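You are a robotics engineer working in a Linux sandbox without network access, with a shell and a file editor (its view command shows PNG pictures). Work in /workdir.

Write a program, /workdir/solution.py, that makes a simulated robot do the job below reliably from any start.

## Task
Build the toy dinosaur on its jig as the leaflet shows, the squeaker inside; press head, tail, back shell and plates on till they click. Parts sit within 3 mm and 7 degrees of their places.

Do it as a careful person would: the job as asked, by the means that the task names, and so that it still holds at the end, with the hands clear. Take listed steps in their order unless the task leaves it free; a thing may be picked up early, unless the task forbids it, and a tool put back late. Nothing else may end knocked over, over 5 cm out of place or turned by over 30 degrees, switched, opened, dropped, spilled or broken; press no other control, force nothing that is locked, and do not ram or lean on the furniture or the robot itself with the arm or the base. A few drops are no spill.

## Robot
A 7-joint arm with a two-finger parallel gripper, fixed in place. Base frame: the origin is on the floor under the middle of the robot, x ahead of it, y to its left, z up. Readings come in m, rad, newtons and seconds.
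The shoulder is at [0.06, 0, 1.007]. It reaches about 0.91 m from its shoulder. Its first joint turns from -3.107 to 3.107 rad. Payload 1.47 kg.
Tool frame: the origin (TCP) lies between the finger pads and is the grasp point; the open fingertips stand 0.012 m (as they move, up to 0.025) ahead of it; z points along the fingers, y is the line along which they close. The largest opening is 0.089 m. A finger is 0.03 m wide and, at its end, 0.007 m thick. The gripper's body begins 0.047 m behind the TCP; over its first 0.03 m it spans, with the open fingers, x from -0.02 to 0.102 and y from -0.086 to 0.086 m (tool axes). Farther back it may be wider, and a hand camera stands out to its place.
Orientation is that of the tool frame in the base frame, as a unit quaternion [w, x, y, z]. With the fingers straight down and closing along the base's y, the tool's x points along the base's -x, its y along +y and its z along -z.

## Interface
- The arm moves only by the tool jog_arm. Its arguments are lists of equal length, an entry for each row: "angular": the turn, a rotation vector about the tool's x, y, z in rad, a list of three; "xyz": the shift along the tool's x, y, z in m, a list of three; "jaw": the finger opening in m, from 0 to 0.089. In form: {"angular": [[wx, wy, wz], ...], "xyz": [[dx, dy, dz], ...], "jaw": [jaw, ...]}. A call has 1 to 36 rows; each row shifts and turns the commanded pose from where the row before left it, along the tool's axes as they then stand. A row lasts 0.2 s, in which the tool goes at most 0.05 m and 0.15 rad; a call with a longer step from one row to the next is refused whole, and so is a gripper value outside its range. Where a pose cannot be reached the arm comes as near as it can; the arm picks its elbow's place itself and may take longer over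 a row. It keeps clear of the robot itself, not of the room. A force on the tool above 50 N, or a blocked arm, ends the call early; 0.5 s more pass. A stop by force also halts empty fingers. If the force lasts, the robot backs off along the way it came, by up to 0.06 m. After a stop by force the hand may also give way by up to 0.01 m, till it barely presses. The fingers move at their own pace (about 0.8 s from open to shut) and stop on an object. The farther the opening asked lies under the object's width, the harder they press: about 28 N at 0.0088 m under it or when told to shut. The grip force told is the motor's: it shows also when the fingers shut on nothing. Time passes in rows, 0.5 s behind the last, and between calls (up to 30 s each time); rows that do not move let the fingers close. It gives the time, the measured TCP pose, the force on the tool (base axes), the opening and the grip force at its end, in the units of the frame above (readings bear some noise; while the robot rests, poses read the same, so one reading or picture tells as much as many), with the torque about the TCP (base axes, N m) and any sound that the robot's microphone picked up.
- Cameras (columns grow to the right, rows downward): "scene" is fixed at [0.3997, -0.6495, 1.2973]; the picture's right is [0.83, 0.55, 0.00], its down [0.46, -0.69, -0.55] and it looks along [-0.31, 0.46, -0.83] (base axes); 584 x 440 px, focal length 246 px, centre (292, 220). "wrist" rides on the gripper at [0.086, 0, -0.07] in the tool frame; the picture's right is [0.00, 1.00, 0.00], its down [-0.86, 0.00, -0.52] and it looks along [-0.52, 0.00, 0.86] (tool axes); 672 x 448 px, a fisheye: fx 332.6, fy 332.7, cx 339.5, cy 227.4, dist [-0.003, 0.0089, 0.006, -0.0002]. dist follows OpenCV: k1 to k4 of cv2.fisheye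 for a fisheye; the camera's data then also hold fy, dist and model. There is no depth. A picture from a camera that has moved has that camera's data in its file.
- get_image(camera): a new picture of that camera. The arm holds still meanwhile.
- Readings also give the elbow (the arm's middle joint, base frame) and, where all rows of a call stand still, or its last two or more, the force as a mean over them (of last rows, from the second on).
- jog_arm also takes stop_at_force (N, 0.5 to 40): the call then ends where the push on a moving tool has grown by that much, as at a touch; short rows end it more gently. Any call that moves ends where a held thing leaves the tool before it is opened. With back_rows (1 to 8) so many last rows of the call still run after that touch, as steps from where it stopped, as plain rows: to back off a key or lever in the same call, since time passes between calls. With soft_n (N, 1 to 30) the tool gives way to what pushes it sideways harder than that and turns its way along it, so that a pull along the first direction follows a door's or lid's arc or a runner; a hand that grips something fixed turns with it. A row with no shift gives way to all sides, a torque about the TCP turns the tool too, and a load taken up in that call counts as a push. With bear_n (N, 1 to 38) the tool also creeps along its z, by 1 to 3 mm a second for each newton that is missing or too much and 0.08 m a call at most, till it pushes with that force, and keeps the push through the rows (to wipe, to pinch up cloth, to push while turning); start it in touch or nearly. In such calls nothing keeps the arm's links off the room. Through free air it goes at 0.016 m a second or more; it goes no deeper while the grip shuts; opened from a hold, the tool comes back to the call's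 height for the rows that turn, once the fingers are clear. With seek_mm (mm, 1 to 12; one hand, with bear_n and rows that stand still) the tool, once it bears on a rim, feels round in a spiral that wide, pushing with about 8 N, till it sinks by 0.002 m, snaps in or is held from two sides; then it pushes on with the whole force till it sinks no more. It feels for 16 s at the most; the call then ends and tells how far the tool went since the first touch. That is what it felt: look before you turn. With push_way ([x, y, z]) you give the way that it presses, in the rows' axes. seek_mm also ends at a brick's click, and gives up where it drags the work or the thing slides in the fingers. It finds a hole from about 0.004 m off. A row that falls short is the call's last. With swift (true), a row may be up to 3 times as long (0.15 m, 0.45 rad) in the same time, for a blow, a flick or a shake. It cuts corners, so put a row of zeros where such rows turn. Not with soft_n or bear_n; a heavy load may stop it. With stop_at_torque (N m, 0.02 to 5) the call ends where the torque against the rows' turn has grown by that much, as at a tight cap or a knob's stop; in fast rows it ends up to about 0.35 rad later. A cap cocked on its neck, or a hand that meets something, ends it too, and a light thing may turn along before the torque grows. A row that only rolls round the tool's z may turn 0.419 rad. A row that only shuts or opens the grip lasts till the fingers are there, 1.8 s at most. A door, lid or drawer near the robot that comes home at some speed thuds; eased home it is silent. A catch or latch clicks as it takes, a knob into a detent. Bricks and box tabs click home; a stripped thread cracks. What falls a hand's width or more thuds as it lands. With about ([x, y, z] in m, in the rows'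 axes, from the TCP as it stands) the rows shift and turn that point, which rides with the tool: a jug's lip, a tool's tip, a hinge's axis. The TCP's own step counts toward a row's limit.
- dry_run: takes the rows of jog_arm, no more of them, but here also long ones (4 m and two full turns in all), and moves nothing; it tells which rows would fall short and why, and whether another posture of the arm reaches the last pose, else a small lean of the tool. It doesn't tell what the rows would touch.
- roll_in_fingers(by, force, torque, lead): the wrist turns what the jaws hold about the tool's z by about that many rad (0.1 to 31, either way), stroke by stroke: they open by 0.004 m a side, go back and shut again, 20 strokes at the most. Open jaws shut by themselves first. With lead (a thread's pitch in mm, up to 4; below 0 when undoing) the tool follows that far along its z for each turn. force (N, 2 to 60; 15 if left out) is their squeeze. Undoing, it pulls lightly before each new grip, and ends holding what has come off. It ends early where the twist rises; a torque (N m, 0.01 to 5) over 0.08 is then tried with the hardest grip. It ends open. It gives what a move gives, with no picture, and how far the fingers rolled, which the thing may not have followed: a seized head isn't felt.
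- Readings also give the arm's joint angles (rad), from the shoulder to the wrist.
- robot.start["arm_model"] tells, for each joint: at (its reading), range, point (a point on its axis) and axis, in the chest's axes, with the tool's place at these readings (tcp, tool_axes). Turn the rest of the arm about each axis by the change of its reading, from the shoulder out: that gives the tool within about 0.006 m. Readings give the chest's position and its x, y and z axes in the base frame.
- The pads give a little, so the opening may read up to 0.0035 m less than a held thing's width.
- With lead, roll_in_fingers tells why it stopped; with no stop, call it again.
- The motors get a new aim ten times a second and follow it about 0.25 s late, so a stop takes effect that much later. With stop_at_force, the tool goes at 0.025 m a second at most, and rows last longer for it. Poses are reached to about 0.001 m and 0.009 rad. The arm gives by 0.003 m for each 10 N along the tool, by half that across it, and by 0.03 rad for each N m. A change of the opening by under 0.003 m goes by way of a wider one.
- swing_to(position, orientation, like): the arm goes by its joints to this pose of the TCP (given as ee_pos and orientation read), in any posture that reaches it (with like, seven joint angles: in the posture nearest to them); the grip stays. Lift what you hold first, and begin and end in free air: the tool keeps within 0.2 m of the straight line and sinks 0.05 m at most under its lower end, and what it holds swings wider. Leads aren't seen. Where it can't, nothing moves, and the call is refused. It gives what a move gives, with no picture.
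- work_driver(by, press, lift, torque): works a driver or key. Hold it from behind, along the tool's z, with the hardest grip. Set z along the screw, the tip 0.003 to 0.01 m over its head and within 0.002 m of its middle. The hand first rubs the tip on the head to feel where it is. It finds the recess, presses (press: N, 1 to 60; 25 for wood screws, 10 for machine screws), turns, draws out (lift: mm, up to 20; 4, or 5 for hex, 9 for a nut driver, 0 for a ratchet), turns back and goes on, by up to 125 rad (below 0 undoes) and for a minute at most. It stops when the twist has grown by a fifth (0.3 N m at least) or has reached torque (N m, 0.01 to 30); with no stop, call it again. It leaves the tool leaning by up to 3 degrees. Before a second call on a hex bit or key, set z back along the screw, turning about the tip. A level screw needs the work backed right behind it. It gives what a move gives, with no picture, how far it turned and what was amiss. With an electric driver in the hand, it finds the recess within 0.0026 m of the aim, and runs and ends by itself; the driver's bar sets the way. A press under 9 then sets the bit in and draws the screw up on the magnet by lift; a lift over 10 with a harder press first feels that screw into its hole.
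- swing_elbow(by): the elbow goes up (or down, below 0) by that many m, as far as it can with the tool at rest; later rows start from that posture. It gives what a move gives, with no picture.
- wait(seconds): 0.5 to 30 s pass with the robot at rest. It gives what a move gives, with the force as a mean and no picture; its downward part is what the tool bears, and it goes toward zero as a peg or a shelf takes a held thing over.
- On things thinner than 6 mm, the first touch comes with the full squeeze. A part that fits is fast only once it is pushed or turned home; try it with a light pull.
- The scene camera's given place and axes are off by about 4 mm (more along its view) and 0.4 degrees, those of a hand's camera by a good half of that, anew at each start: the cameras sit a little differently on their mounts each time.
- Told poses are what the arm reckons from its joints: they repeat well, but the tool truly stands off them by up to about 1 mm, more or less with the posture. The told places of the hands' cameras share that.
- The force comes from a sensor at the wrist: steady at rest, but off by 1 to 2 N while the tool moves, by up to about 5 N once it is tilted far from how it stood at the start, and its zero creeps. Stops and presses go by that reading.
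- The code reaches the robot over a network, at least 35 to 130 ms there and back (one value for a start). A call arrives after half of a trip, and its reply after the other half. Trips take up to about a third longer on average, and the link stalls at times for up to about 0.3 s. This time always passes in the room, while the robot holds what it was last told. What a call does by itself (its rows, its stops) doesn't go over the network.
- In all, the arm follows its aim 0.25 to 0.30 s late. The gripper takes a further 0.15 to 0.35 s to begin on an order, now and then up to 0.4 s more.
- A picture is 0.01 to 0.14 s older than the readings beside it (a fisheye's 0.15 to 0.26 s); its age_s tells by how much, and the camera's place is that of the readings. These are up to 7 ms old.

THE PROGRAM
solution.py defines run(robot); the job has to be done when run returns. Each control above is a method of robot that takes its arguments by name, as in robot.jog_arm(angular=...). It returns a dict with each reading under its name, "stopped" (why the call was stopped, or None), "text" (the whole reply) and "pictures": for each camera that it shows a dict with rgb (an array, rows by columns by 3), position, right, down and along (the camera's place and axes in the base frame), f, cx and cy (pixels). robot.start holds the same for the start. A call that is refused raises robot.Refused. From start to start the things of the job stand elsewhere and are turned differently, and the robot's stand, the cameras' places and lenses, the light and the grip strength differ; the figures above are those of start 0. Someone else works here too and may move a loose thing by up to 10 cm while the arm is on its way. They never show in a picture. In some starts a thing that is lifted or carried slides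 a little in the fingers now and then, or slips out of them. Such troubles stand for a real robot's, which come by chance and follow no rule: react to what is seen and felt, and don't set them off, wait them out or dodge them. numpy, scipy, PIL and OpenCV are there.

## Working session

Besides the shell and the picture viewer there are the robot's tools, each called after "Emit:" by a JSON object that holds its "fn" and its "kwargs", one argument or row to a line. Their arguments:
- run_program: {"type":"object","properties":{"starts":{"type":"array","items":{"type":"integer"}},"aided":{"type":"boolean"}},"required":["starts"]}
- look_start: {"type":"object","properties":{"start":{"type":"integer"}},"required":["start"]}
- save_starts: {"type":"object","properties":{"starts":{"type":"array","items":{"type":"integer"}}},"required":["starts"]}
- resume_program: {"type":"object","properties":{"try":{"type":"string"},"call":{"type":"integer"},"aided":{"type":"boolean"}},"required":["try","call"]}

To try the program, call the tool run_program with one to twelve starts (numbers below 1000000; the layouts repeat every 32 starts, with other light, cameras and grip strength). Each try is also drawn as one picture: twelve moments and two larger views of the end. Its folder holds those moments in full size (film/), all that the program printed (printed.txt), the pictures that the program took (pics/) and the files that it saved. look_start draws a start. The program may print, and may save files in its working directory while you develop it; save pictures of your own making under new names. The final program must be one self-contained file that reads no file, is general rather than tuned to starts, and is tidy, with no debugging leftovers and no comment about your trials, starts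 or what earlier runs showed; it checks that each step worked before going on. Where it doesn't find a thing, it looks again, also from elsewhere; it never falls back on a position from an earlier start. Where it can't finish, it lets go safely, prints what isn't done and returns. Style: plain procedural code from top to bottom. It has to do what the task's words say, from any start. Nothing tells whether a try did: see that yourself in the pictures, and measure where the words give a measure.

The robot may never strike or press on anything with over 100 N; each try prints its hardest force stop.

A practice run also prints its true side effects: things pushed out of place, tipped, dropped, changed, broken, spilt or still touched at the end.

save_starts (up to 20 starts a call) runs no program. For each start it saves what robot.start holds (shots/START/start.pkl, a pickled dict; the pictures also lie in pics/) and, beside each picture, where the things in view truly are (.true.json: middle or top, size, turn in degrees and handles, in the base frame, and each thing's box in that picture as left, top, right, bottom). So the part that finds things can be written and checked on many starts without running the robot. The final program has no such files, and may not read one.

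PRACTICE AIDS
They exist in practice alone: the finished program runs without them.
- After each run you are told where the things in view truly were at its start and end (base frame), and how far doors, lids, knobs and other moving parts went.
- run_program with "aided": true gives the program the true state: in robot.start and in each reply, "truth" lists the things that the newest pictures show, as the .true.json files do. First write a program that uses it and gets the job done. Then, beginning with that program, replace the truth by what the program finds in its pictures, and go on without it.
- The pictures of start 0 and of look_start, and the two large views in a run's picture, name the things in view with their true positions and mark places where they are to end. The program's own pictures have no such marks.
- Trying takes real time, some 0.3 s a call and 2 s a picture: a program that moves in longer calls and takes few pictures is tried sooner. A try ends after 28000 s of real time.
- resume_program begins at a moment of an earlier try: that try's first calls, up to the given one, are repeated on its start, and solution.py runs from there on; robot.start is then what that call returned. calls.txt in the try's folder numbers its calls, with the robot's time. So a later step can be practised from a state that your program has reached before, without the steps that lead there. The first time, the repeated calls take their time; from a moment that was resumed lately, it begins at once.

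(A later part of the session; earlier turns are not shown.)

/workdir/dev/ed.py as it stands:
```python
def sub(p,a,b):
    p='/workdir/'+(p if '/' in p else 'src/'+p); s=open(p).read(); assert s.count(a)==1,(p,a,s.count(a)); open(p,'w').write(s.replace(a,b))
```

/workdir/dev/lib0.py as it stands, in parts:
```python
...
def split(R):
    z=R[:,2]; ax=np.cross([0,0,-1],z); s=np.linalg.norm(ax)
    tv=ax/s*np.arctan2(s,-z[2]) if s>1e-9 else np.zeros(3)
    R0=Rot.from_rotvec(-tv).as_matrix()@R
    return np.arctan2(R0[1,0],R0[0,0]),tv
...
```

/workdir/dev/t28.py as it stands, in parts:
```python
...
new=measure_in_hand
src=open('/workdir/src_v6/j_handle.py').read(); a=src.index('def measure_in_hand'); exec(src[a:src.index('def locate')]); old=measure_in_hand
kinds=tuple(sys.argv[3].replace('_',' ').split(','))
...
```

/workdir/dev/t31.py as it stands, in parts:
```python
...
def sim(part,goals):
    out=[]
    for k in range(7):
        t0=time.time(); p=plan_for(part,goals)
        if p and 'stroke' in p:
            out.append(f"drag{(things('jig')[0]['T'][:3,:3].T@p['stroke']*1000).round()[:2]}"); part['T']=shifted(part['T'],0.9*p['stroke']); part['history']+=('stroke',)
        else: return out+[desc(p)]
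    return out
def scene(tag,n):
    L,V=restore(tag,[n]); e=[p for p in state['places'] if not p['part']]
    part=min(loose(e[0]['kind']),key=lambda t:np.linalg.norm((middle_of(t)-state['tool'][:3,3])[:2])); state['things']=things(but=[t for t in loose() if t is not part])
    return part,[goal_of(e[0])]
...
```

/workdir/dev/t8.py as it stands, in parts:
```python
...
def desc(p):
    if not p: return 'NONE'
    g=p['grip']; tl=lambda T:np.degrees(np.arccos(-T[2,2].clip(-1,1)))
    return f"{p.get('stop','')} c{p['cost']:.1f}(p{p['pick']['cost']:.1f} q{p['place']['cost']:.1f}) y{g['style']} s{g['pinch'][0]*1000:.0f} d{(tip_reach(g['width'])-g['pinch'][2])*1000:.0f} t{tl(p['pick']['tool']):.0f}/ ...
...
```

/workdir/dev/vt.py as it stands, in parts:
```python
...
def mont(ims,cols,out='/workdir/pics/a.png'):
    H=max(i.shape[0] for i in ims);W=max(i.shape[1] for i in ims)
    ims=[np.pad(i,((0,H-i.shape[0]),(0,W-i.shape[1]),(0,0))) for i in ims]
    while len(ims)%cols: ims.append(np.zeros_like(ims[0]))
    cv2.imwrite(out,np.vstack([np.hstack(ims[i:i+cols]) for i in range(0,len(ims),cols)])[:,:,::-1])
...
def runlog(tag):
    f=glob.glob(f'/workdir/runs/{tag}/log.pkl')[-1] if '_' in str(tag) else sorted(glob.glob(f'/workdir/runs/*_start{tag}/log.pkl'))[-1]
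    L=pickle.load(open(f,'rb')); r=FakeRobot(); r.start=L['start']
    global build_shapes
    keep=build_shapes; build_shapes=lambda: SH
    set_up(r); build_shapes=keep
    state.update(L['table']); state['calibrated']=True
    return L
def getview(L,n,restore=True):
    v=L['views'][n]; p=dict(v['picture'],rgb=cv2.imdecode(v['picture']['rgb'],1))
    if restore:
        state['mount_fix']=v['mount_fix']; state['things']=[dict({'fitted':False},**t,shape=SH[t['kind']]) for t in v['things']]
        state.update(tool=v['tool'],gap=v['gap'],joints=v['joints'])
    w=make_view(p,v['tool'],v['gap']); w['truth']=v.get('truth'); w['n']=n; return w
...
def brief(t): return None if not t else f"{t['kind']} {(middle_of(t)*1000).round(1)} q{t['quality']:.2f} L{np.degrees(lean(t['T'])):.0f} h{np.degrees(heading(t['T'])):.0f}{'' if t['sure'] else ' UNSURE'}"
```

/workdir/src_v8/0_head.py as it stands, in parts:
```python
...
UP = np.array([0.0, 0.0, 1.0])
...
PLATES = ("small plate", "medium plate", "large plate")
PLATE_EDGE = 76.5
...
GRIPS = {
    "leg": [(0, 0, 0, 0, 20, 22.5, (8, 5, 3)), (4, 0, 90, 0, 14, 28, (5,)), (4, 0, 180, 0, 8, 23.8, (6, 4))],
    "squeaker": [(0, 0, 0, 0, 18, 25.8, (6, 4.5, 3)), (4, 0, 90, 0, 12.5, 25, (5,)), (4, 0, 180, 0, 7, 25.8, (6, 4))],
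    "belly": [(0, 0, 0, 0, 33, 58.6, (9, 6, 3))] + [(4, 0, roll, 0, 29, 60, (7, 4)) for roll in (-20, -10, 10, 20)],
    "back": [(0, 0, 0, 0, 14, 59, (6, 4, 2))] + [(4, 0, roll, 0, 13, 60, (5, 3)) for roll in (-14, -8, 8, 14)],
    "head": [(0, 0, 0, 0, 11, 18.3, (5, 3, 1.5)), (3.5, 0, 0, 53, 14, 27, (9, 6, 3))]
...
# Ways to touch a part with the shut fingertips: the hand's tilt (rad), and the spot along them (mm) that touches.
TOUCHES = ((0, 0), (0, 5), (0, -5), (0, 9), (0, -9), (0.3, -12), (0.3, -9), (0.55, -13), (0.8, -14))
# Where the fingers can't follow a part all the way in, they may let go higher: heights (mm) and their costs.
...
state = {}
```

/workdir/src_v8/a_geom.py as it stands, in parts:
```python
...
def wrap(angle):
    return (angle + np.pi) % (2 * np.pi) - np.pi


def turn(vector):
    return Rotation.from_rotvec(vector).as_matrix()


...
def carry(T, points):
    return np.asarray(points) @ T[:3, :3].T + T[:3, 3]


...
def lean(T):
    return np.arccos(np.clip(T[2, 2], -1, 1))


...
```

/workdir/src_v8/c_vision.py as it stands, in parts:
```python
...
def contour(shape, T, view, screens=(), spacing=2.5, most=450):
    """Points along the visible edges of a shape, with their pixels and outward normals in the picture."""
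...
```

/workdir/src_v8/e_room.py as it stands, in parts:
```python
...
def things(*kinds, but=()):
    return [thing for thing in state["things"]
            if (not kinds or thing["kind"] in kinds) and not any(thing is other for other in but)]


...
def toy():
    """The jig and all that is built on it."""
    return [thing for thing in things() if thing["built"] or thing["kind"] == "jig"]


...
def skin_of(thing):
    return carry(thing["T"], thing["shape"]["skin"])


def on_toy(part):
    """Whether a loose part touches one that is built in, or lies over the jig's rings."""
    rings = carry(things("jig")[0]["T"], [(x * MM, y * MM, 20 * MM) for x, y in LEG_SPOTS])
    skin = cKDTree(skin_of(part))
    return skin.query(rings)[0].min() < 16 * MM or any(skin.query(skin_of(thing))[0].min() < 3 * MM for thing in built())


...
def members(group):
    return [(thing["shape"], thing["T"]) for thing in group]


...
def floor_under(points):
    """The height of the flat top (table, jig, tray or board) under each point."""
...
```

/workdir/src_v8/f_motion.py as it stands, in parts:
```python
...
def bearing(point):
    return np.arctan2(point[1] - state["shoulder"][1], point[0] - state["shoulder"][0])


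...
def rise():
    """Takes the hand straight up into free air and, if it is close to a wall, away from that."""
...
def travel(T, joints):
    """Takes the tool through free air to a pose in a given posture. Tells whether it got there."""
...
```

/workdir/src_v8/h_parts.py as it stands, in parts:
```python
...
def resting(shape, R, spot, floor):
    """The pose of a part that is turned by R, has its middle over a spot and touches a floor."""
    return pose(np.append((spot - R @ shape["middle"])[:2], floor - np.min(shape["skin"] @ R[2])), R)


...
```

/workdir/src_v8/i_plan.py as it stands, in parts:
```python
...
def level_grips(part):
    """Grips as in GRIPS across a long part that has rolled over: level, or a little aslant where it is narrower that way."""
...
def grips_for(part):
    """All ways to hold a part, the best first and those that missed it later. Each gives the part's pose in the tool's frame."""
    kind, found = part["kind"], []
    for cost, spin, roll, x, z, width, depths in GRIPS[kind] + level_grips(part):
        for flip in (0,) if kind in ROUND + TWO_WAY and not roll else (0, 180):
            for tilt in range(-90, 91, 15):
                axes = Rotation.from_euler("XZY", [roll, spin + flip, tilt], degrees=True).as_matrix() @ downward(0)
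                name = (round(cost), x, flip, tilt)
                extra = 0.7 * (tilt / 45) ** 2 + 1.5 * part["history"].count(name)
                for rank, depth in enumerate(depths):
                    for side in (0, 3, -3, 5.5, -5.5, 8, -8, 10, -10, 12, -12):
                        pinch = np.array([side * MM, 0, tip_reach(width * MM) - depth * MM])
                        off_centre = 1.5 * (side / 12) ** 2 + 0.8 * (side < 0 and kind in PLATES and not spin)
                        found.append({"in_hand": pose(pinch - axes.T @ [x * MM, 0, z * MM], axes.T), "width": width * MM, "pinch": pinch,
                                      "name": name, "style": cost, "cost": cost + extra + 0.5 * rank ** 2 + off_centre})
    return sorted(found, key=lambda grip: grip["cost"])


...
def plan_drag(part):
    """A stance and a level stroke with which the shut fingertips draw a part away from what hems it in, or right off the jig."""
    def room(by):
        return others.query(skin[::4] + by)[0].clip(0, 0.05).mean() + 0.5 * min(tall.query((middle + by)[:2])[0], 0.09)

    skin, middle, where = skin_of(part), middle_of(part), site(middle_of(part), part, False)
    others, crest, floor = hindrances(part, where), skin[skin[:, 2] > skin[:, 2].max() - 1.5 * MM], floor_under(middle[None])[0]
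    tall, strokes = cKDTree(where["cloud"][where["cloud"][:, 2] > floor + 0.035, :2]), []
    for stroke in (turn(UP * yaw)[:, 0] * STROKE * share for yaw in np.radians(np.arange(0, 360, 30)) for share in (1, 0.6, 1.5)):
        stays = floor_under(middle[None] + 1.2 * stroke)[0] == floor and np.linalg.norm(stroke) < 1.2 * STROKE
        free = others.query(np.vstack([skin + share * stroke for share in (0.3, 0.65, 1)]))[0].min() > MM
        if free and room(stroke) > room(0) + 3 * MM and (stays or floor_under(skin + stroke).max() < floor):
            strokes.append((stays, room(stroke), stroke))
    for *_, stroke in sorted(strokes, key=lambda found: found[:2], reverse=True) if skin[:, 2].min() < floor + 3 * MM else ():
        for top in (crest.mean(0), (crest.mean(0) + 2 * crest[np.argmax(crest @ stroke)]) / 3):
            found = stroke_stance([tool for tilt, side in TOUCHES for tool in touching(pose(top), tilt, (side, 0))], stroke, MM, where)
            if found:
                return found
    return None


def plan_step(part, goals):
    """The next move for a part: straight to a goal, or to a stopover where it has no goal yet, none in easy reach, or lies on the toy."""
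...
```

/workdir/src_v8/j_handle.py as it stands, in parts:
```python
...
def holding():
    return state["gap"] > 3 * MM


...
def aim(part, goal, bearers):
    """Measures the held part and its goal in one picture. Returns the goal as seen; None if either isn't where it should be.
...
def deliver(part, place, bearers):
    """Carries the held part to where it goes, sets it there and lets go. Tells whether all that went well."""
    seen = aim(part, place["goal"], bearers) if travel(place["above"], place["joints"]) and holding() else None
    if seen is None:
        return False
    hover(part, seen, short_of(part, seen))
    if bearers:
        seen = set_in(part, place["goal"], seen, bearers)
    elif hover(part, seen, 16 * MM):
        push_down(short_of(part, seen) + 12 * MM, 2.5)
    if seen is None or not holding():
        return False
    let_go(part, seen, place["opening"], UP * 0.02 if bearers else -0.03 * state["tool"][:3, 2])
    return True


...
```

```bash
cd /workdir && cat dev/vt.py | cut -c1-260; cat dev/ed.py; cat mk.sh
cat > dev/t34.py <<'EOF'
exec(open('/workdir/dev/t31.py').read().split("if __name__")[0])
if sys.argv[1]=='x':
    part,goals=scene('043_start471',141); print(brief(part),sim(part,goals)); print(state['table'],state['table_size'])
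else:
    rng=np.random.default_rng(int(sys.argv[1])); part,goals=scene(sys.argv[2],int(sys.argv[3])); lo,hi=float(sys.argv[5]),float(sys.argv[6])
    for i in range(int(sys.argv[4])):
        while True:
            spot=carry(state['table'],np.append(rng.uniform(-1,1,2)*(state['table_size']-0.03),0)); fl=floor_under(spot[None])[0]
            r=np.linalg.norm((spot-state['shoulder'])[:2]); mode=rng.choice(['flat','edge','up'],p=[.55,.3,.15])
            R=turn(UP*rng.uniform(0,6.3))@{'edge':turn([0,np.radians(-PLATE_EDGE if rng.random()<.5 else -118),0]),'flat':turn([0,-np.pi/2,0])@turn(UP*np.pi/2),'up':np.eye(3)}[mode]
            part.update(T=resting(part['shape'],R,spot,fl),history=(),failures=1)
            near=cKDTree(skin_of(things('leaflet')[0])[:,:2]).query(spot[:2])[0]
            if lo<r<hi and np.ptp(floor_under(skin_of(part)))==0 and not on_toy(part) and near>0.03: break
        t0=time.time(); print(f"r{r:.2f} leaf{near:.2f} {mode} h{np.degrees(wrap(np.arctan2(*part['T'][1::-1,1])-bearing(spot))):.0f}",*sim(part,goals),f'{time.time()-t0:.0f}s',flush=True)
EOF
export OMP_NUM_THREADS=1; python dev/t34.py x
```

```text
import numpy as np, cv2, pickle, glob, sys, time
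from scipy.spatial.transform import Rotation
from scipy import ndimage
from scipy.optimize import least_squares
np.set_printoptions(precision=4,suppress=True,linewidth=200)
for f in sorted(glob.glob('/workdir/src/*.py')): exec(compile(open(f).read(),f,'exec'))
state.update(mount_fix=np.eye(4),mat=None,calibrated=False)
SH=build_shapes()
def loadview(f):
    r=pickle.load(open(f,'rb')); return make_view(r['pictures']['wrist'],pose(*r['pose']) if 'pose' in r else np.eye(4),r.get('gap',0.089))
def overlay(view,items,z=4,pad=12,box=None,match=None):
    lines=[contour(s,T,view,[o for o in items if o[1] is not T],spacing=2.0) for s,T in items]
    uv=np.vstack([l['uv'] for l in lines])
    if box is None:
        c=(uv.min(0)+uv.max(0))/2; h=(uv.max(0)-uv.min(0))/2+pad
    else: c=(uv.min(0)+uv.max(0))/2 if len(uv) else np.array([336,224]); h=np.array(box)/2
    lo=np.round(c-h); W,H=(2*h*z).astype(int)
    M=np.float32([[z,0,-lo[0]*z],[0,z,-lo[1]*z]])
    im=cv2.warpAffine(view['rgb'],M,(W,H),flags=cv2.INTER_CUBIC)
    for l in lines:
        for p,o in zip((l['uv']-lo)*z,l['outline']): cv2.circle(im,(int(round(p[0])),int(round(p[1]))),1,(255,255,0) if o else (255,0,255),-1)
    return im[::-1,::-1]
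def mont(ims,cols,out='/workdir/pics/a.png'):
    H=max(i.shape[0] for i in ims);W=max(i.shape[1] for i in ims)
    ims=[np.pad(i,((0,H-i.shape[0]),(0,W-i.shape[1]),(0,0))) for i in ims]
    while len(ims)%cols: ims.append(np.zeros_like(ims[0]))
    cv2.imwrite(out,np.vstack([np.hstack(ims[i:i+cols]) for i in range(0,len(ims),cols)])[:,:,::-1])
KIND={'figure jig':'jig','cream belly shell':'belly','dinosaur leg':'leg','black squeaker':'squeaker','dinosaur head':'head','dinosaur tail':'tail','teal back shell':'back','small red back plate':'small plate','medium red back plate':'medium plate','large red 
class FakeRobot: pass
def loadlog(f,tags=None):
    L=pickle.load(open(f,'rb')); r=FakeRobot(); r.start=L['start']
    global build_shapes
    keep=build_shapes; build_shapes=lambda: SH
    set_up(r); build_shapes=keep
    if state.get('mat') is None: state['mat']=mat_colour(L['start']['pictures']['wrist']['rgb'])
    views=[]
    for v in L['views']:
        if tags is None or v['tag'] in tags:
            w=make_view(v['picture'],v['tool'],v['gap']); w['tag']=v['tag']; views.append(w)
    return L,views
def over(s): return loadlog(glob.glob(f'/workdir/runs/01[678]_start{s}/log.pkl')[0])
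def compare(L,verbose=False,found=None):
    out=[]; P=[t for t in (found or things()) if t['kind'] not in FOOTPRINTS]; used=set()
    for t in L['truth']:
        k=KIND[t['name']]
        if k in FOOTPRINTS: continue
        d=[np.linalg.norm(middle_of(p)-t['centre']) for p in P]; i=int(np.argmin(d)) if d else -1
        if i<0 or d[i]>0.02: out.append(f"MISS {k} {t['centre']} tilt{t['tilt']}"); continue
        used.add(i); p=P[i]; tl=np.degrees(lean(p['T']))
        dy=np.degrees(wrap(heading(p['T'])-np.radians(t['yaw']+(180 if k in('belly','head') else 0))))
        if k in TWO_WAY or k=='belly': dy=(dy+90)%180-90
        if k in ROUND or t['tilt']>30: dy=0
        if verbose or p['kind']!=k or d[i]>0.008 or abs(tl-t['tilt'])>25 or p['quality']<0.55 or (abs(dy)>15 and k not in PLATES):
            out.append(f"{k}->{p['kind'] if p['kind']!=k else ''} q{p['quality']:.2f} {d[i]*1000:.0f}mm tilt{t['tilt']}/{tl:.0f} dy{dy:.0f}")
    out+=[f"EXTRA {p['kind']} {middle_of(p).round(3)} q{p['quality']:.2f}" for i,p in enumerate(P) if i not in used]
    return out
_LOGS={}
def runlog(tag):
    f=glob.glob(f'/workdir/runs/{tag}/log.pkl')[-1] if '_' in str(tag) else sorted(glob.glob(f'/workdir/runs/*_start{tag}/log.pkl'))[-1]
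    L=pickle.load(open(f,'rb')); r=FakeRobot(); r.start=L['start']
    global build_shapes
    keep=build_shapes; build_shapes=lambda: SH
    set_up(r); build_shapes=keep
    state.update(L['table']); state['calibrated']=True
    return L
def getview(L,n,restore=True):
    v=L['views'][n]; p=dict(v['picture'],rgb=cv2.imdecode(v['picture']['rgb'],1))
    if restore:
        state['mount_fix']=v['mount_fix']; state['things']=[dict({'fitted':False},**t,shape=SH[t['kind']]) for t in v['things']]
        state.update(tool=v['tool'],gap=v['gap'],joints=v['joints'])
    w=make_view(p,v['tool'],v['gap']); w['truth']=v.get('truth'); w['n']=n; return w
def crop(view,point,half=50,z=4,items=()):
    c=pixels(view,np.array([point],float))[0]; lo=np.round(c-half)
    im=cv2.warpAffine(view['rgb'],np.float32([[z,0,-lo[0]*z],[0,z,-lo[1]*z]]),(int(2*half*z),)*2,flags=cv2.INTER_CUBIC)
    for s,T in items:
        l=contour(s,T,view,[o for o in items if o[1] is not T],spacing=2.5)
        for p,o in zip((l['uv']-lo)*z,l['outline']): cv2.circle(im,(int(round(p[0])),int(round(p[1]))),1,(255,255,0) if o else (255,0,255),-1)
    im=np.ascontiguousarray(im[::-1,::-1]); cv2.putText(im,str(view.get('n','')),(4,16),0,0.55,(255,255,255),1)
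    return im
def brief(t): return None if not t else f"{t['kind']} {(middle_of(t)*1000).round(1)} q{t['quality']:.2f} L{np.degrees(lean(t['T'])):.0f} h{np.degrees(heading(t['T'])):.0f}{'' if t['sure'] else ' UNSURE'}"
def sub(p,a,b):
    p='/workdir/'+(p if '/' in p else 'src/'+p); s=open(p).read(); assert s.count(a)==1,(p,a,s.count(a)); open(p,'w').write(s.replace(a,b))
#!/bin/sh
# usage: mk.sh [dev file ...]  -> solution.py
cd /workdir; cat src/*.py "$@" > solution.py; python3 -m py_compile solution.py && wc -l solution.pyTraceback (most recent call last):
  File "/workdir/dev/t34.py", line 1, in <module>
    exec(open('/workdir/dev/t31.py').read().split("if __name__")[0])
    ~~~~^^^^^^^^^^^^^^^^^^^^^^^^^^^^^^^^^^^^^^^^^^^^^^^^^^^^^^^^^^^^
  File "<string>", line 1
    exec(open('/workdir/dev/t8.py').read().split("
                                                 ^
SyntaxError: unterminated string literal (detected at line 1)
```

```bash
cd /workdir && sed -i '1s/.*/exec(open("\/workdir\/dev\/t31.py").read().split("\\nif __name__")[0])/' dev/t34.py && export OMP_NUM_THREADS=1; python dev/t34.py x; (timeout 500 python dev/t34.py 1 043_start471 141 16 0.72 1.0 > /tmp/a1.txt &  timeout 500 python dev/t34.py 2 043_start471 141 16 0.1 0.72 > /tmp/a2.txt; wait); cat /tmp/a1.txt /tmp/a2.txt
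```

```text
small plate [ 702.  -556.8  748.9] q0.81 L118 h177 ['NONE']
[[ 1.      0.      0.      0.6725]
 [-0.      1.      0.     -0.0475]
 [ 0.      0.      1.      0.74  ]
 [ 0.      0.      0.      1.    ]] [0.42 0.6 ]
r0.78 leaf0.35 flat h81 slot c21.6(p11.3 q1.5) y2.5 s-12 d2 t60/30 m7 3s
r0.74 leaf0.17 flat h-113 lying c23.3(p2.7 q1.0) y6 s12 d3 t15/15 m7 3s
r0.79 leaf0.18 edge h48 edge c12.1(p1.2 q0.1) y0 s-12 d4 t43/2 m7 3s
r0.81 leaf0.22 edge h158 NONE 2s
r0.81 leaf0.14 flat h44 lying c24.8(p2.7 q1.5) y6 s-12 d3 t30/30 m7 2s
r0.75 leaf0.37 edge h44 edge c16.4(p5.5 q0.8) y0 s-12 d4 t58/16 m7 2s
r0.81 leaf0.04 edge h-169 NONE 4s
r0.87 leaf0.12 flat h166 slot c15.0(p5.0 q1.2) y2.5 s-12 d2 t60/30 m7 2s
r0.74 leaf0.21 edge h-91 NONE 2s
r0.76 leaf0.21 edge h-165 edge c25.9(p12.2 q1.8) y0 s-6 d2 t14/14 m7 3s
r0.99 leaf0.15 flat h90 NONE 2s
r0.89 leaf0.12 flat h-114 NONE 2s
r0.72 leaf0.39 edge h-63 NONE 2s
r0.86 leaf0.29 flat h170 lying c36.2(p12.3 q2.4) y6 s-12 d3 t60/60 m7 2s
r0.86 leaf0.07 flat h43 NONE 4s
r0.91 leaf0.28 flat h58 NONE 2s
r0.51 leaf0.21 edge h156 edge c12.4(p2.2 q0.2) y0 s-12 d4 t58/16 m7 4s
r0.49 leaf0.11 up h14  c1.2(p0.0 q0.1) y0 s10 d5 t0/0 m7 2s
r0.55 leaf0.35 edge h-9 NONE 3s
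r0.54 leaf0.07 edge h44  c5.6(p0.4 q1.7) y0 s10 d4 t2/75 m7 6s
r0.49 leaf0.12 flat h174 lying c18.8(p0.8 q0.2) y2.5 s0 d2 t0/0 m7 8s
r0.38 leaf0.38 up h61  c1.2(p0.1 q0.1) y0 s10 d5 t0/0 m7 2s
r0.51 leaf0.10 flat h-169 lying c18.8(p0.8 q0.2) y2.5 s0 d2 t0/0 m7 8s
r0.63 leaf0.08 edge h-141 edge c17.3(p2.3 q4.2) y0 s12 d4 t28/14 m7 4s
r0.49 leaf0.39 flat h73 lying c18.8(p0.8 q0.2) y2.5 s0 d2 t0/0 m7 6s
r0.44 leaf0.36 edge h-82  c5.5(p0.9 q1.9) y0 s12 d4 t31/45 m7 5s
r0.69 leaf0.07 flat h-44 lying c19.4(p1.1 q0.4) y2.5 s3 d2 t0/0 m7 5s
r0.69 leaf0.46 up h36  c8.1(p4.3 q1.1) y0 s-10 d4 t30/30 m7 5s
r0.30 leaf0.32 edge h-28 drag[-4. 23.] drag[-4. 23.] drag[17. 15.] edge c28.4(p12.9 q3.5) y0 s-6 d2 t28/14 m7 24s
r0.45 leaf0.20 flat h28 drag[-10.  -9.] drag[-11. -33.] slot c11.6(p0.4 q2.6) y2.5 s-6 d2 t30/60 m7 40s
r0.46 leaf0.46 up h92  c1.3(p0.1 q0.2) y0 s10 d5 t0/0 m7 1s
r0.56 leaf0.03 up h71  c1.9(p0.4 q0.4) y0 s10 d5 t15/15 m7 3s
```

```bash
cd /workdir && cat > dev/t35.py <<'EOF'
exec(open("/workdir/dev/t31.py").read().split("\nif __name__")[0])
part,goals=scene('043_start471',141)
for r in (0.45,0.55,0.7):
  for lean_ in (76.5,118):
    for h in (0,45,90,135,180,225,270,315):
        spot=state['shoulder']*[1,1,0]+[r*np.cos(0.9),r*np.sin(0.9),0.74] if r<0.5 else state['shoulder']*[1,1,0]+[r*np.cos(-0.95),r*np.sin(-0.95),0.74]
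        spot=np.array({0.45:[0.34,-0.48,.74],0.55:[0.5,-0.48,.74],0.7:[0.62,-0.5,.74]}[r])
        part.update(T=resting(part['shape'],turn(UP*(bearing(spot)+np.radians(h)))@turn([0,np.radians(-lean_),0]),spot,0.74),history=(),failures=1)
        print(f"{np.linalg.norm((spot-state['shoulder'])[:2]):.2f}",lean_,h,desc(plan_step(part,goals)),flush=True)
EOF
export OMP_NUM_THREADS=1; timeout 550 python dev/t35.py; grep -n "PLATE_EDGE" src/*.py; grep -n "def resting" -A12 src/*.py; grep -n "def plate" -A16 src/b_shapes.py
```

```text
0.56 76.5 0  c5.1(p1.1 q0.8) y0 s-12 d4 t47/30 m7
0.56 76.5 45  c5.0(p2.2 q0.4) y0 s-12 d5 t62/15 m7
0.56 76.5 90  c5.7(p0.5 q1.7) y0 s10 d4 t2/75 m7
0.56 76.5 135  c5.7(p0.5 q1.7) y0 s10 d4 t2/75 m7
0.56 76.5 180  c8.1(p0.4 q3.4) y0 s-10 d4 t2/75 m7
0.56 76.5 225  c5.6(p0.9 q2.0) y0 s12 d4 t31/45 m7
0.56 76.5 270  c4.5(p1.6 q0.5) y0 s-12 d5 t61/15 m7
0.56 76.5 315  c5.6(p0.4 q1.7) y0 s10 d4 t2/75 m7
0.56 118 0 edge c11.6(p1.4 q0.2) y0 s-12 d4 t58/16 m7
0.56 118 45 edge c12.5(p1.6 q0.2) y0 s-12 d4 t43/2 m7
0.56 118 90 edge c15.2(p4.3 q0.1) y0 s-12 d4 t43/2 m7
0.56 118 135 NONE
0.56 118 180 NONE
0.56 118 225 edge c12.8(p1.9 q0.1) y0 s-12 d4 t43/2 m7
0.56 118 270 edge c11.7(p1.4 q0.2) y0 s-12 d4 t58/16 m7
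0.56 118 315 edge c12.7(p1.8 q0.2) y0 s-12 d4 t43/2 m7
0.65 76.5 0  c5.1(p1.1 q0.8) y0 s-12 d4 t47/30 m7
0.65 76.5 45  c5.4(p2.5 q0.5) y0 s-12 d5 t62/15 m7
0.65 76.5 90  c5.7(p0.5 q1.7) y0 s10 d4 t2/75 m7
0.65 76.5 135  c5.7(p0.5 q1.7) y0 s10 d4 t2/75 m7
0.65 76.5 180  c8.1(p0.4 q3.4) y0 s-10 d4 t2/75 m7
0.65 76.5 225  c5.7(p0.5 q1.8) y0 s10 d4 t2/75 m7
0.65 76.5 270  c5.2(p1.1 q0.9) y0 s-12 d4 t47/30 m7
0.65 76.5 315  c5.5(p1.5 q0.9) y0 s-12 d4 t47/30 m7
0.65 118 0 edge c11.6(p1.4 q0.2) y0 s-12 d4 t58/16 m7
0.65 118 45 edge c12.3(p1.4 q0.1) y0 s-12 d4 t43/2 m7
0.65 118 90 edge c19.2(p8.3 q0.1) y0 s-12 d4 t43/2 m7
0.65 118 135 NONE
0.65 118 180 NONE
0.65 118 225 edge c23.6(p8.7 q4.1) y0 s12 d4 t28/14 m7
0.65 118 270 edge c11.7(p1.4 q0.2) y0 s-12 d4 t58/16 m7
0.65 118 315 edge c12.2(p1.4 q0.1) y0 s-12 d4 t43/2 m7
0.75 76.5 0  c5.0(p1.1 q0.8) y0 s-12 d4 t47/30 m7
0.75 76.5 45  c5.8(p2.2 q1.2) y0 s-12 d5 t62/15 m7
0.75 76.5 90 NONE
0.75 76.5 135  c11.4(p2.4 q3.9) y0 s-10 d4 t14/90 m7
0.75 76.5 180  c9.8(p0.7 q3.9) y0 s-10 d4 t14/90 m7
0.75 76.5 225  c11.6(p2.4 q4.1) y0 s-10 d4 t14/90 m7
0.75 76.5 270  c12.6(p8.6 q0.9) y0 s-12 d4 t46/30 m7
0.75 76.5 315  c5.2(p1.1 q0.9) y0 s-12 d4 t47/30 m7
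0.75 118 0 edge c11.6(p1.4 q0.1) y0 s-12 d4 t58/16 m7
0.75 118 45 edge c12.1(p1.3 q0.1) y0 s-12 d4 t43/2 m7
0.75 118 90 NONE
0.75 118 135 NONE
0.75 118 180 NONE
0.75 118 225 NONE
0.75 118 270 edge c19.5(p8.7 q0.1) y0 s-12 d4 t43/2 m7
0.75 118 315 edge c12.1(p1.2 q0.1) y0 s-12 d4 t43/2 m7
src/0_head.py:36:PLATE_EDGE = 76.5
src/h_parts.py:67:                [(0, 0, 180, 15), (90, 0, 360, 15), (0, PLATE_EDGE, 360, 15)])
src/h_parts.py:138:    middle, edge = carry(T, shape["middle"]), np.radians(PLATE_EDGE)
src/i_plan.py:189:    for name, left, R in lying + ([("edge", 6, turn([0, np.radians(-PLATE_EDGE), 0]))] if kind in PLATES else []):
src/h_parts.py:56:def resting(shape, R, spot, floor):
src/h_parts.py-57-    """The pose of a part that is turned by R, has its middle over a spot and touches a floor."""
src/h_parts.py-58-    return pose(np.append((spot - R @ shape["middle"])[:2], floor - np.min(shape["skin"] @ R[2])), R)
src/h_parts.py-59-
src/h_parts.py-60-
src/h_parts.py-61-def ways_to_lie(kind, odd):
src/h_parts.py-62-    """The rotations in which a part commonly rests or, with odd, those in which it rests after a fall."""
src/h_parts.py-63-    if kind in ROUND:
src/h_parts.py-64-        ways = [(46, 0, 360, 30)] if odd else [(0, 0, 1, 1), (17, 0, 360, 45), (90, 0, 180, 15)]
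src/h_parts.py-65-    elif kind in PLATES:
src/h_parts.py-66-        ways = ([(0, 111, 360, 15), (45, 0, 360, 20), (125, 0, 360, 20)] if odd else
src/h_parts.py-67-                [(0, 0, 180, 15), (90, 0, 360, 15), (0, PLATE_EDGE, 360, 15)])
src/h_parts.py-68-    else:
157:def plate_shape(tab, foot, width, height):
158-    blade = height - 10
159-    levels = ((tab - 1.4, 1.1, 0), (tab, 2.5, 1.5), (tab, 2.5, 10.1), (foot, 4.9, 10.1), (width, 4.9, 10 + 0.4 * blade),
160-              (0.74 * width, 4.35, 10 + 0.66 * blade), (0.85, 1.3, height))
161-    return make_shape("red", [loft([oblong(*level) for level in levels])], crease=0.5, spacing=1.5)
162-
163-
164-def build_shapes():
165-    leg = ((11, 0), (11.95, 1.5), (11.9, 8), (11.2, 14), (10.85, 20), (11.05, 28), (5.7, 28), (4.1, 26.3), (4.1, 14))
166-    squeaker = turned([(12.1, 0), (13.05, 1), (13.05, 23.9), (12, 25)], n=28)
167-    rim = [oval(a, b, z, n=56, power=14) for a, b, z in ((148, 88, 0), (155, 95, 14), (149, 89, 14), (141, 81, 4))]
168-    slots = [oblong(a, 2.95, 18.05, x, RAIL_Y) for _, x, a in RAIL_SLOTS]
169-    sheet = loft([oblong(211, 1.5, 0), oblong(211, 1.5, 262, 0, 151)])
170-    strut = loft([oblong(211, 90, 0, 0, 103), oblong(211, 1, 250, 0, 150)])
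171-    return {
172-        "jig": jig_shape(), "belly": belly_shape(), "back": back_shape(), "head": head_shape(), "tail": tail_shape(),
173-        "leg": make_shape("teal", [turned(leg, n=28)], crease=0.6),
```

```bash
cd /workdir && python - <<'EOF'
exec(open('dev/ed.py').read())
sub('i_plan.py','''    kind, found = part["kind"], []
    for cost, spin, roll, x, z, width, depths in GRIPS[kind] + level_grips(part):''','''    kind, found = part["kind"], []
    steepest = 120 if kind in PLATES and lean(part["T"]) > 1.75 else 90
    for cost, spin, roll, x, z, width, depths in GRIPS[kind] + level_grips(part):''')
sub('i_plan.py','for tilt in range(-90, 91, 15):','for tilt in range(-steepest, steepest + 1, 15):')
sub('i_plan.py','''    """A stance and a level stroke with which the shut fingertips draw a part away from what hems it in, or right off the jig."""
    def room(by):
        return others.query(skin[::4] + by)[0].clip(0, 0.05).mean() + 0.5 * min(tall.query((middle + by)[:2])[0], 0.09)
''','''    """A stance and a level stroke with which the shut fingertips draw a part into easy reach or away from what hems it in."""
    def room(by):
        too_far = max(0, np.linalg.norm((middle + by - state["shoulder"])[:2]) - 0.62)
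        return others.query(skin[::4] + by)[0].clip(0, 0.05).mean() + 0.5 * min(tall.query((middle + by)[:2])[0], 0.09) - 0.7 * too_far
''')
sub('0_head.py','(0.55, -13), (0.8, -14))','(0.55, -13), (0.8, -14), (1.05, -14.5))')
EOF
export OMP_NUM_THREADS=1; python dev/t34.py x; (timeout 500 python dev/t34.py 1 043_start471 141 16 0.72 1.0 > /tmp/a1.txt &  timeout 500 python dev/t35.py > /tmp/a2.txt; wait); cat /tmp/a1.txt;  grep " 118" /tmp/a2.txt
```

```text
small plate [ 702.  -556.8  748.9] q0.81 L118 h177 ['drag[17. 15.]', 'drag[17. 15.]', 'drag[17. 15.]', 'drag[17. 15.]', 'drag[17. 15.]', 'drag[17. 15.]', 'as it is c24.5(p2.6 q0.2) y0 s6 d4 t2/2 m7']
[[ 1.      0.      0.      0.6725]
 [-0.      1.      0.     -0.0475]
 [ 0.      0.      1.      0.74  ]
 [ 0.      0.      0.      1.    ]] [0.42 0.6 ]
r0.78 leaf0.35 flat h81 drag[-4. 23.] drag[-4. 23.] drag[-4. 23.] slot c17.1(p7.0 q1.3) y2.5 s-12 d2 t60/30 m7 15s
r0.74 leaf0.17 flat h-113 drag[17. 15.] lying c20.9(p2.9 q0.3) y2.5 s0 d2 t0/0 m7 9s
r0.79 leaf0.18 edge h48 edge c12.1(p1.2 q0.1) y0 s-12 d4 t43/2 m7 4s
r0.81 leaf0.22 edge h158 drag[-4. 23.] drag[-4. 23.] drag[-4. 23.] edge c16.5(p1.6 q4.1) y0 s12 d4 t28/14 m7 15s
r0.81 leaf0.14 flat h44 drag[-4. 23.] drag[-4. 23.] drag[-4. 23.] slot c20.1(p10.2 q1.1) y2.5 s-12 d2 t60/30 m7 10s
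r0.75 leaf0.37 edge h44 edge c16.4(p5.5 q0.8) y0 s-12 d4 t58/16 m7 7s
r0.81 leaf0.04 edge h-169 NONE 5s
r0.87 leaf0.12 flat h166 drag[17. 15.] slot c13.6(p3.6 q1.2) y2.5 s-12 d2 t60/30 m7 4s
r0.74 leaf0.21 edge h-91 drag[17. 15.] as it is c23.5(p1.8 q0.1) y0 s3 d4 t2/2 m7 7s
r0.76 leaf0.21 edge h-165 drag[-4. 23.] drag[-4. 23.]  c10.4(p1.4 q3.8) y0 s-10 d4 t14/90 m7 14s
r0.99 leaf0.15 flat h90 NONE 4s
r0.89 leaf0.12 flat h-114 NONE 4s
r0.72 leaf0.39 edge h-63 drag[-22.   8.] drag[-22.   8.] as it is c23.6(p1.1 q0.2) y0 s-3 d4 t2/2 m7 13s
r0.86 leaf0.29 flat h170 drag[17. 15.] drag[17. 15.] drag[17. 15.] slot c13.7(p3.7 q1.2) y2.5 s-12 d2 t60/30 m7 10s
r0.86 leaf0.07 flat h43 NONE 3s
r0.91 leaf0.28 flat h58 NONE 4s
0.56 118 0 edge c11.6(p1.4 q0.2) y0 s-12 d4 t58/16 m7
0.56 118 45 edge c12.5(p1.6 q0.2) y0 s-12 d4 t43/2 m7
0.56 118 90 edge c15.2(p4.3 q0.1) y0 s-12 d4 t43/2 m7
0.56 118 135 edge c17.8(p1.0 q4.9) y0 s3 d2 t13/29 m7
0.56 118 180 edge c17.7(p1.0 q4.9) y0 s3 d2 t13/29 m7
0.56 118 225 edge c12.8(p1.9 q0.1) y0 s-12 d4 t43/2 m7
0.56 118 270 edge c11.7(p1.4 q0.2) y0 s-12 d4 t58/16 m7
0.56 118 315 edge c12.7(p1.8 q0.2) y0 s-12 d4 t43/2 m7
0.65 118 0 edge c11.6(p1.4 q0.2) y0 s-12 d4 t58/16 m7
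0.65 118 45 edge c12.3(p1.4 q0.1) y0 s-12 d4 t43/2 m7
0.65 118 90 edge c17.7(p1.0 q4.8) y0 s3 d2 t13/28 m7
0.65 118 135 edge c17.8(p1.0 q4.9) y0 s3 d2 t13/29 m7
0.65 118 180 edge c19.3(p2.5 q4.9) y0 s3 d2 t13/29 m7
0.65 118 225 edge c17.7(p1.0 q4.8) y0 s3 d2 t13/29 m7
0.65 118 270 edge c11.7(p1.4 q0.2) y0 s-12 d4 t58/16 m7
0.65 118 315 edge c12.2(p1.4 q0.1) y0 s-12 d4 t43/2 m7
0.75 118 0 edge c11.6(p1.4 q0.1) y0 s-12 d4 t58/16 m7
0.75 118 45 edge c12.1(p1.3 q0.1) y0 s-12 d4 t43/2 m7
0.75 118 90 NONE
0.75 118 135 NONE
0.75 118 180 NONE
0.75 118 225 NONE
0.75 118 270 edge c19.5(p8.7 q0.1) y0 s-12 d4 t43/2 m7
0.75 118 315 edge c12.1(p1.2 q0.1) y0 s-12 d4 t43/2 m7
```

```bash
cd /workdir && cat dev/t30.py | cut -c1-240; python dev/t30.py 2>&1 | tail -40; grep -B3 -A8 "c444" runs/043_start471/trace.txt | cut -c1-200 | head -30; sed -n 430,450p runs/043_start471/calls.txt | cut -c1-200
```

```text
import glob,re,collections,numpy as np
R=[]
for f in sorted(glob.glob('/workdir/runs/0[234][0-9]_start*/trace.txt')):
    tag=f.split('/')[-2]; txt=open(f).read()
    if int(tag[:3])<22 or 'FORCED' in txt or 'LAYOUT' in txt: continue
    cur=None; rs=[]
    for l in txt.split('\n'):
        m=re.search(r'plan_step (\w+(?: plate)?) .*y([\d.]+) s(-?\d+) d(\d+) t(\d+)/(\d+)',l)
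        if m: cur=dict(tag=tag,kind=m.group(1).split()[-1],y=float(m.group(2)),s=abs(int(m.group(3))),d=int(m.group(4)),t=int(m.group(5)),lost=0,t0=0)
        if 'pick_up True' in l and cur: cur['t0']=int(l.split('s')[0]); rs.append(cur)
        if 'give_up LOST' in l and cur: cur['lost']=1; cur['dt']=int(l.split('s')[0])-cur['t0']
    for r in rs: r['n']=sum(x['lost'] for x in rs)
    R+=rs
tags={r['tag']:r['n'] for r in R}; print(collections.Counter(tags.values()))
def tab(name,key,sel=lambda r:True):
    G=collections.defaultdict(list)
    for r in R:
        if sel(r): G[key(r)].append(r['lost'])
    print(name,' '.join(f"{k}:{sum(v)}/{len(v)}" for k,v in sorted(G.items())))
tab('kind',lambda r:r['kind'])
for k in('plate','leg','back'):
    tab(k+' depth',lambda r:r['d'],lambda r:r['kind']==k); tab(k+' side',lambda r:r['s'],lambda r:r['kind']==k); tab(k+' style',lambda r:r['y'],lambda r:r['kind']==k)
print(sorted(r['dt'] for r in R if r['lost']))
S=collections.defaultdict(str)
for r in R:
    if r['n']: S[r['tag']]+=r['kind'][0].upper() if r['lost'] else '.'
print(*S.items(),sep='\n')
print()
tab('plate y,d,s',lambda r:(r['y'],r['d'] if r['d']<4 else 4,'s>=10' if r['s']>=10 else 's<10'),lambda r:r['kind']=='plate')
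tab('in slip starts',lambda r:(r['y'],r['d'] if r['d']<4 else 4,'s>=10' if r['s']>=10 else 's<10'),lambda r:r['kind']=='plate' and r['n'])
for r in R:
    if r['lost'] and r['kind']=='plate': print(r['tag'],r['y'],r['s'],r['d'],r['t'],r['dt'])
('040_start445', '.........BB.........')
('040_start446', '......H..B.......')
('040_start447', 'L.......T.......')
('041_start446', '............P..PP..')
('042_start451', '..........P.....P.PP')
('042_start452', '.........B......')
('042_start454', '.....S.........')
('042_start458', '.L...............')
('042_start459', '..L.L....T.......')
('043_start461', '.............P..')
('043_start463', '.............P....')
('043_start469', '............P...')
('043_start470', '......H..B......')
('043_start471', '......H...P....')

plate y,d,s (0.0, 2, 's<10'):2/20 (0.0, 2, 's>=10'):3/6 (0.0, 3, 's<10'):0/7 (0.0, 3, 's>=10'):0/2 (0.0, 4, 's<10'):7/474 (0.0, 4, 's>=10'):2/50 (2.5, 2, 's<10'):2/45 (2.5, 2, 's>=10'):5/44 (2.5, 4, 's<10'):1/8 (2.5, 4, 's>=10'):1/5 (6.0, 3, 's<10'):0/3 (6.0, 3, 's>=10'):0/2
in slip starts (0.0, 2, 's<10'):2/6 (0.0, 2, 's>=10'):3/4 (0.0, 3, 's<10'):0/1 (0.0, 3, 's>=10'):0/1 (0.0, 4, 's<10'):7/110 (0.0, 4, 's>=10'):2/18 (2.5, 2, 's<10'):2/15 (2.5, 2, 's>=10'):5/22 (2.5, 4, 's<10'):1/2 (2.5, 4, 's>=10'):1/1 (6.0, 3, 's<10'):0/2 (6.0, 3, 's>=10'):0/1
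024_start100 0.0 3 2 45 5
024_start114 0.0 6 4 1 3
026_start143 0.0 3 7 15 4
026_start148 2.5 12 2 60 3
030_start193 2.5 0 2 0 5
030_start196 0.0 6 9 0 5
030_start197 2.5 3 2 30 10
030_start214 0.0 8 5 15 4
031_start196 0.0 6 2 45 3
038_start428 2.5 12 2 60 3
038_start428 2.5 12 2 60 2
040_start439 0.0 8 5 15 5
041_start446 0.0 10 7 0 7
041_start446 2.5 12 2 60 3
041_start446 2.5 12 2 60 5
042_start451 0.0 8 7 0 8
042_start451 0.0 12 2 47 6
042_start451 0.0 10 2 0 3
042_start451 0.0 10 2 0 4
043_start461 0.0 8 7 0 4
043_start463 0.0 10 5 0 4
043_start469 2.5 8 4 45 14
043_start471 2.5 12 4 60 8
569s c423 v85 sits back home [0.3 0.2 0.4] 0.2 cs0.93
577s c430 v87 inspect small [ 707.6 -563.8  754.5] r0.07 -> small plate [ 703.7 -561.2  754.5] q0.79 L0 h15 views 2
577s c430 v87 plan_step small plate c10.2(p2.4 q2.5) y2.5 s-12 d4 t60/60 m7
601s c444 v88 pick_up True gap 15.9/15.8
603s c445 v88 HEARD thud
603s c445 v88 STOPPED stopped in row 1: the held thing left the tool; the commanded pose is now the measured one
609s c449 v88 give_up LOST small plate
625s c463 v92 inspect small [ 435.2 -120.3  755. ] r0.16 -> medium plate [ 567.6 -128.4  758. ] q0.75 L0 h150 views 2
632s c469 v94 inspect small [ 602.  -200.8  754.5] r0.07 -> small plate [ 601.  -201.1  754.4] q0.79 L0 h23 views 2
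639s c475 v96 sits back home [-0.1  0.3  0.9] 0.2 cs0.88
639s c475 v96 plan_step small plate c0.3(p0.1 q0.1) y0 s0 d5 t15/15 m7
649s c482 v97 come_down floor 0.0 miss [-0.6 -0.   0.2]
430 577.5 s get_image
431 583.0 s jog_arm
432 584.6 s swing_to
433 586.6 s swing_to
434 588.5 s swing_to
435 590.1 s swing_to
436 591.2 s wait
437 591.3 s get_image
438 592.9 s jog_arm
439 595.5 s jog_arm
440 596.6 s jog_arm
441 597.8 s jog_arm
442 599.0 s jog_arm
443 600.2 s jog_arm
444 601.1 s jog_arm
445 603.1 s jog_arm
446 605.1 s swing_to
447 606.9 s swing_to
448 607.8 s swing_to
449 608.6 s jog_arm
450 610.4 s jog_arm
```

```bash
cd /workdir && python - <<'EOF'
exec(open('dev/ed.py').read())
sub('j_handle.py','''    seen = aim(part, place["goal"], bearers) if travel(place["above"], place["joints"]) and holding() else None
''','''    rise()
    seen = aim(part, place["goal"], bearers) if holding() and travel(place["above"], place["joints"]) and holding() else None
''')
EOF
cat dev/drop.py dev/cfg.py | cut -c1-220; grep -A14 "locate FAILED" runs/043_start468/trace.txt | cut -c1-200; grep -B8 "locate FAILED" runs/043_start468/trace.txt | cut -c1-200
```

```text
# dev: forced drops
JIGS={0: [0.413, -0.193], 1: [0.538, 0.188], 2: [0.463, -0.046], 3: [0.364, 0.293], 4: [0.393, -0.254], 5: [0.432, 0.293], 6: [0.503, -0.046], 7: [0.46, -0.195], 8: [0.529, 0.308], 9: [0.48, 0.312], 10: [0.388, 0.246], 1
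def layout(): return min(JIGS,key=lambda n:np.linalg.norm(things('jig')[0]['T'][:2,3]-JIGS[n]))
_deliver=deliver; RNG=[]; DROPPED=[]
def deliver(part,place,bearers):
    if not RNG: RNG.append(np.random.default_rng(SEED+layout())); say('LAYOUT',layout())
    rng=RNG[0]; kind=part['kind'].split()[-1]
    if layout() in DROP_LAYOUTS and DROPPED.count(kind)<DROP_MOST and rng.random()<DROP_P.get(kind,0):
        DROPPED.append(kind); rise()
        stops=route(skyline(but=[part]),carried_cloud(),state['joints'],place['joints'])
        if stops:
            way=np.vstack([np.linspace(a,b,int(np.linalg.norm(arm_at(a)[0][:3,3]-arm_at(b)[0][:3,3])/0.02+np.abs(a-b).sum()/0.1)+2) for a,b in zip([state['joints']]+stops,stops)])
            k=int(np.clip(rng.uniform(0,1.15)*len(way) if not LATE else len(way)-rng.uniform(1,LATE),1,len(way)-1))
            for i in range(0,max(k-3,0),30): jog([arm_at(j)[0] for j in way[i:min(i+30,k-3)]])
            state['jaw']=state['gap']+0.004
            jog([arm_at(j)[0] for j in way[max(k-3,0):k+4]]); jog([state['tool']]*3); set_jaw(0)
            say('FORCED DROP',part['kind'],state['tool'][:3,3]*1000,f'{k}/{len(way)} gap {state["gap"]*1000:.1f}')
    return _deliver(part,place,bearers)


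SEED=200; DROP_LAYOUTS=range(32); DROP_MOST=2; LIMIT=2300; LATE=0
DROP_P={'plate':0.25,'leg':0.2,'squeaker':0.4,'head':0.4,'tail':0.4,'belly':0.4,'back':0.4}
414s c276 v57 locate FAILED belly
414s c276 v57 aim hand q0.37 [-2.  -0.1  0.4] [0.3 0.4 0.7] goal None
414s c276 v57 deliver FAILED gap 18.0
420s c281 v59 aim hand q0.53 [ 0.4 -0.3 -0.4] [-0.  -0.  -0.2] goal [0. 0. 0.]
430s c287 v59 give_up set down
438s c294 v61 inspect head [ 317.5 -402.5  754.8] r0.07 -> head [ 318.4 -403.4  754.9] q0.85 L0 h-60 views 2
445s c300 v63 sits belly home [ 0.  -0.2 -0.3] 0.2 cs0.84
445s c300 v63 sits squeaker home [ 0.2 -0.8  0.2] 0.0 cs0.92
445s c300 v63 plan_step head c1.6(p0.0 q1.3) y0 s6 d5 t0/0 m7
460s c307 v64 come_down floor 0.0 miss [ 0.  -0.  -0.5]
464s c310 v64 pick_up True gap 18.0/18.3
468s c314 v65 aim hand q0.64 [-0.7  0.3 -0.5] [-0.5  0.6  1.2] goal [-0.3  0.1 -0. ]
473s c318 v66 aim hand q0.70 [ 0.2 -0.1 -0. ] [-0.1  0.1  0. ] goal [0.  0.4 0.2]
476s c320 v66 set_in ok short 6.0 F[-1.4, 0.0, 2.5] 4N:11.3!
489s c329 v66 HEARD snap
363s c239 v50 aim hand q0.86 [ 0.8 -0.8  0.4] [-0.1 -0.2 -0.1] goal [-0.1  0.1  0. ]
368s c243 v51 aim hand q0.88 [ 0.6 -0.3 -0.2] [0.1 0.3 0.1] goal [ 0. -0.  0.]
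371s c245 v51 set_in ok short -0.1 F[-0.3, 0.3, 0.8] 3N:9.3
382s c255 v53 sits squeaker home [-0.4 -0.2  0.2] 0.0 cs0.91
389s c261 v55 inspect head [321.4 -44.2 754.8] r0.07 -> head [321.7 -44.3 754.8] q0.81 L0 h4 views 2
389s c261 v55 plan_step head c3.3(p0.3 q1.5) y0 s8 d3 t30/30 m7
406s c268 v56 come_down floor 0.0 miss [ 0.9 -0.3  0.4]
409s c271 v56 pick_up True gap 18.0/18.3
414s c276 v57 locate FAILED belly
```

```bash
cd /workdir && cat > dev/t36.py <<'EOF'
exec(open('/workdir/dev/t8.py').read().split("if __name__")[0])
L=runlog(sys.argv[1]); ims=[]
for n in map(int,sys.argv[2:]):
    v=getview(L,n); ims.append(np.ascontiguousarray(v['rgb']))
    for t in toy():
        l=contour(t['shape'],t['T'],v,[m for m in members(toy()) if m[1] is not t['T']],spacing=3.0)
        for p in l['uv']: cv2.circle(ims[-1],(int(round(p[0])),int(round(p[1]))),0,(255,0,255),-1)
mont(ims,2)
EOF
python dev/t36.py 043_start468 56 57
```

```text
(no output)
```

View /workdir/pics/a.png

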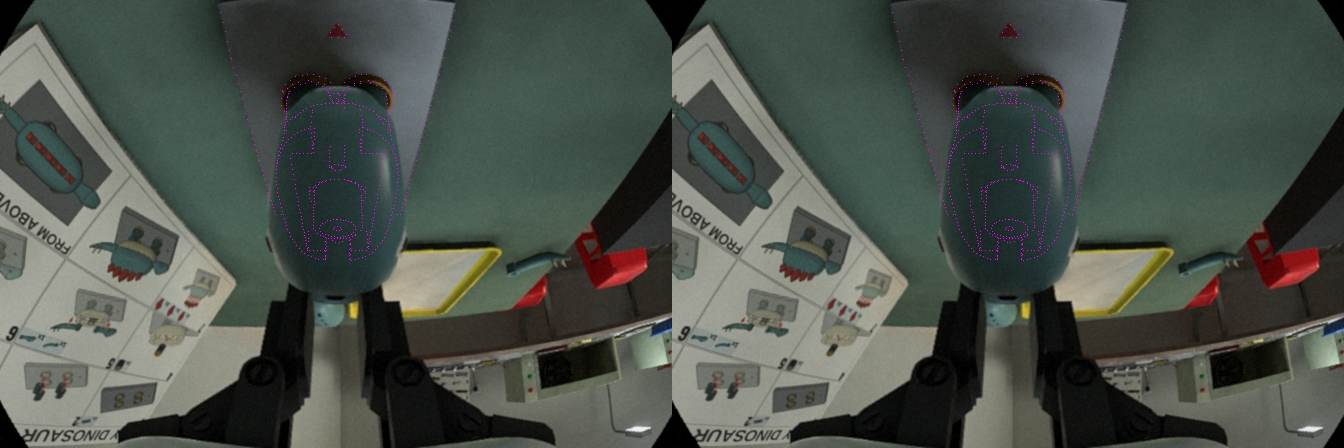

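```bash
cd /workdir && awk 'length>140' src/*.py; ./mk.sh dev/trace.py
```

```text
2360 solution.py
```

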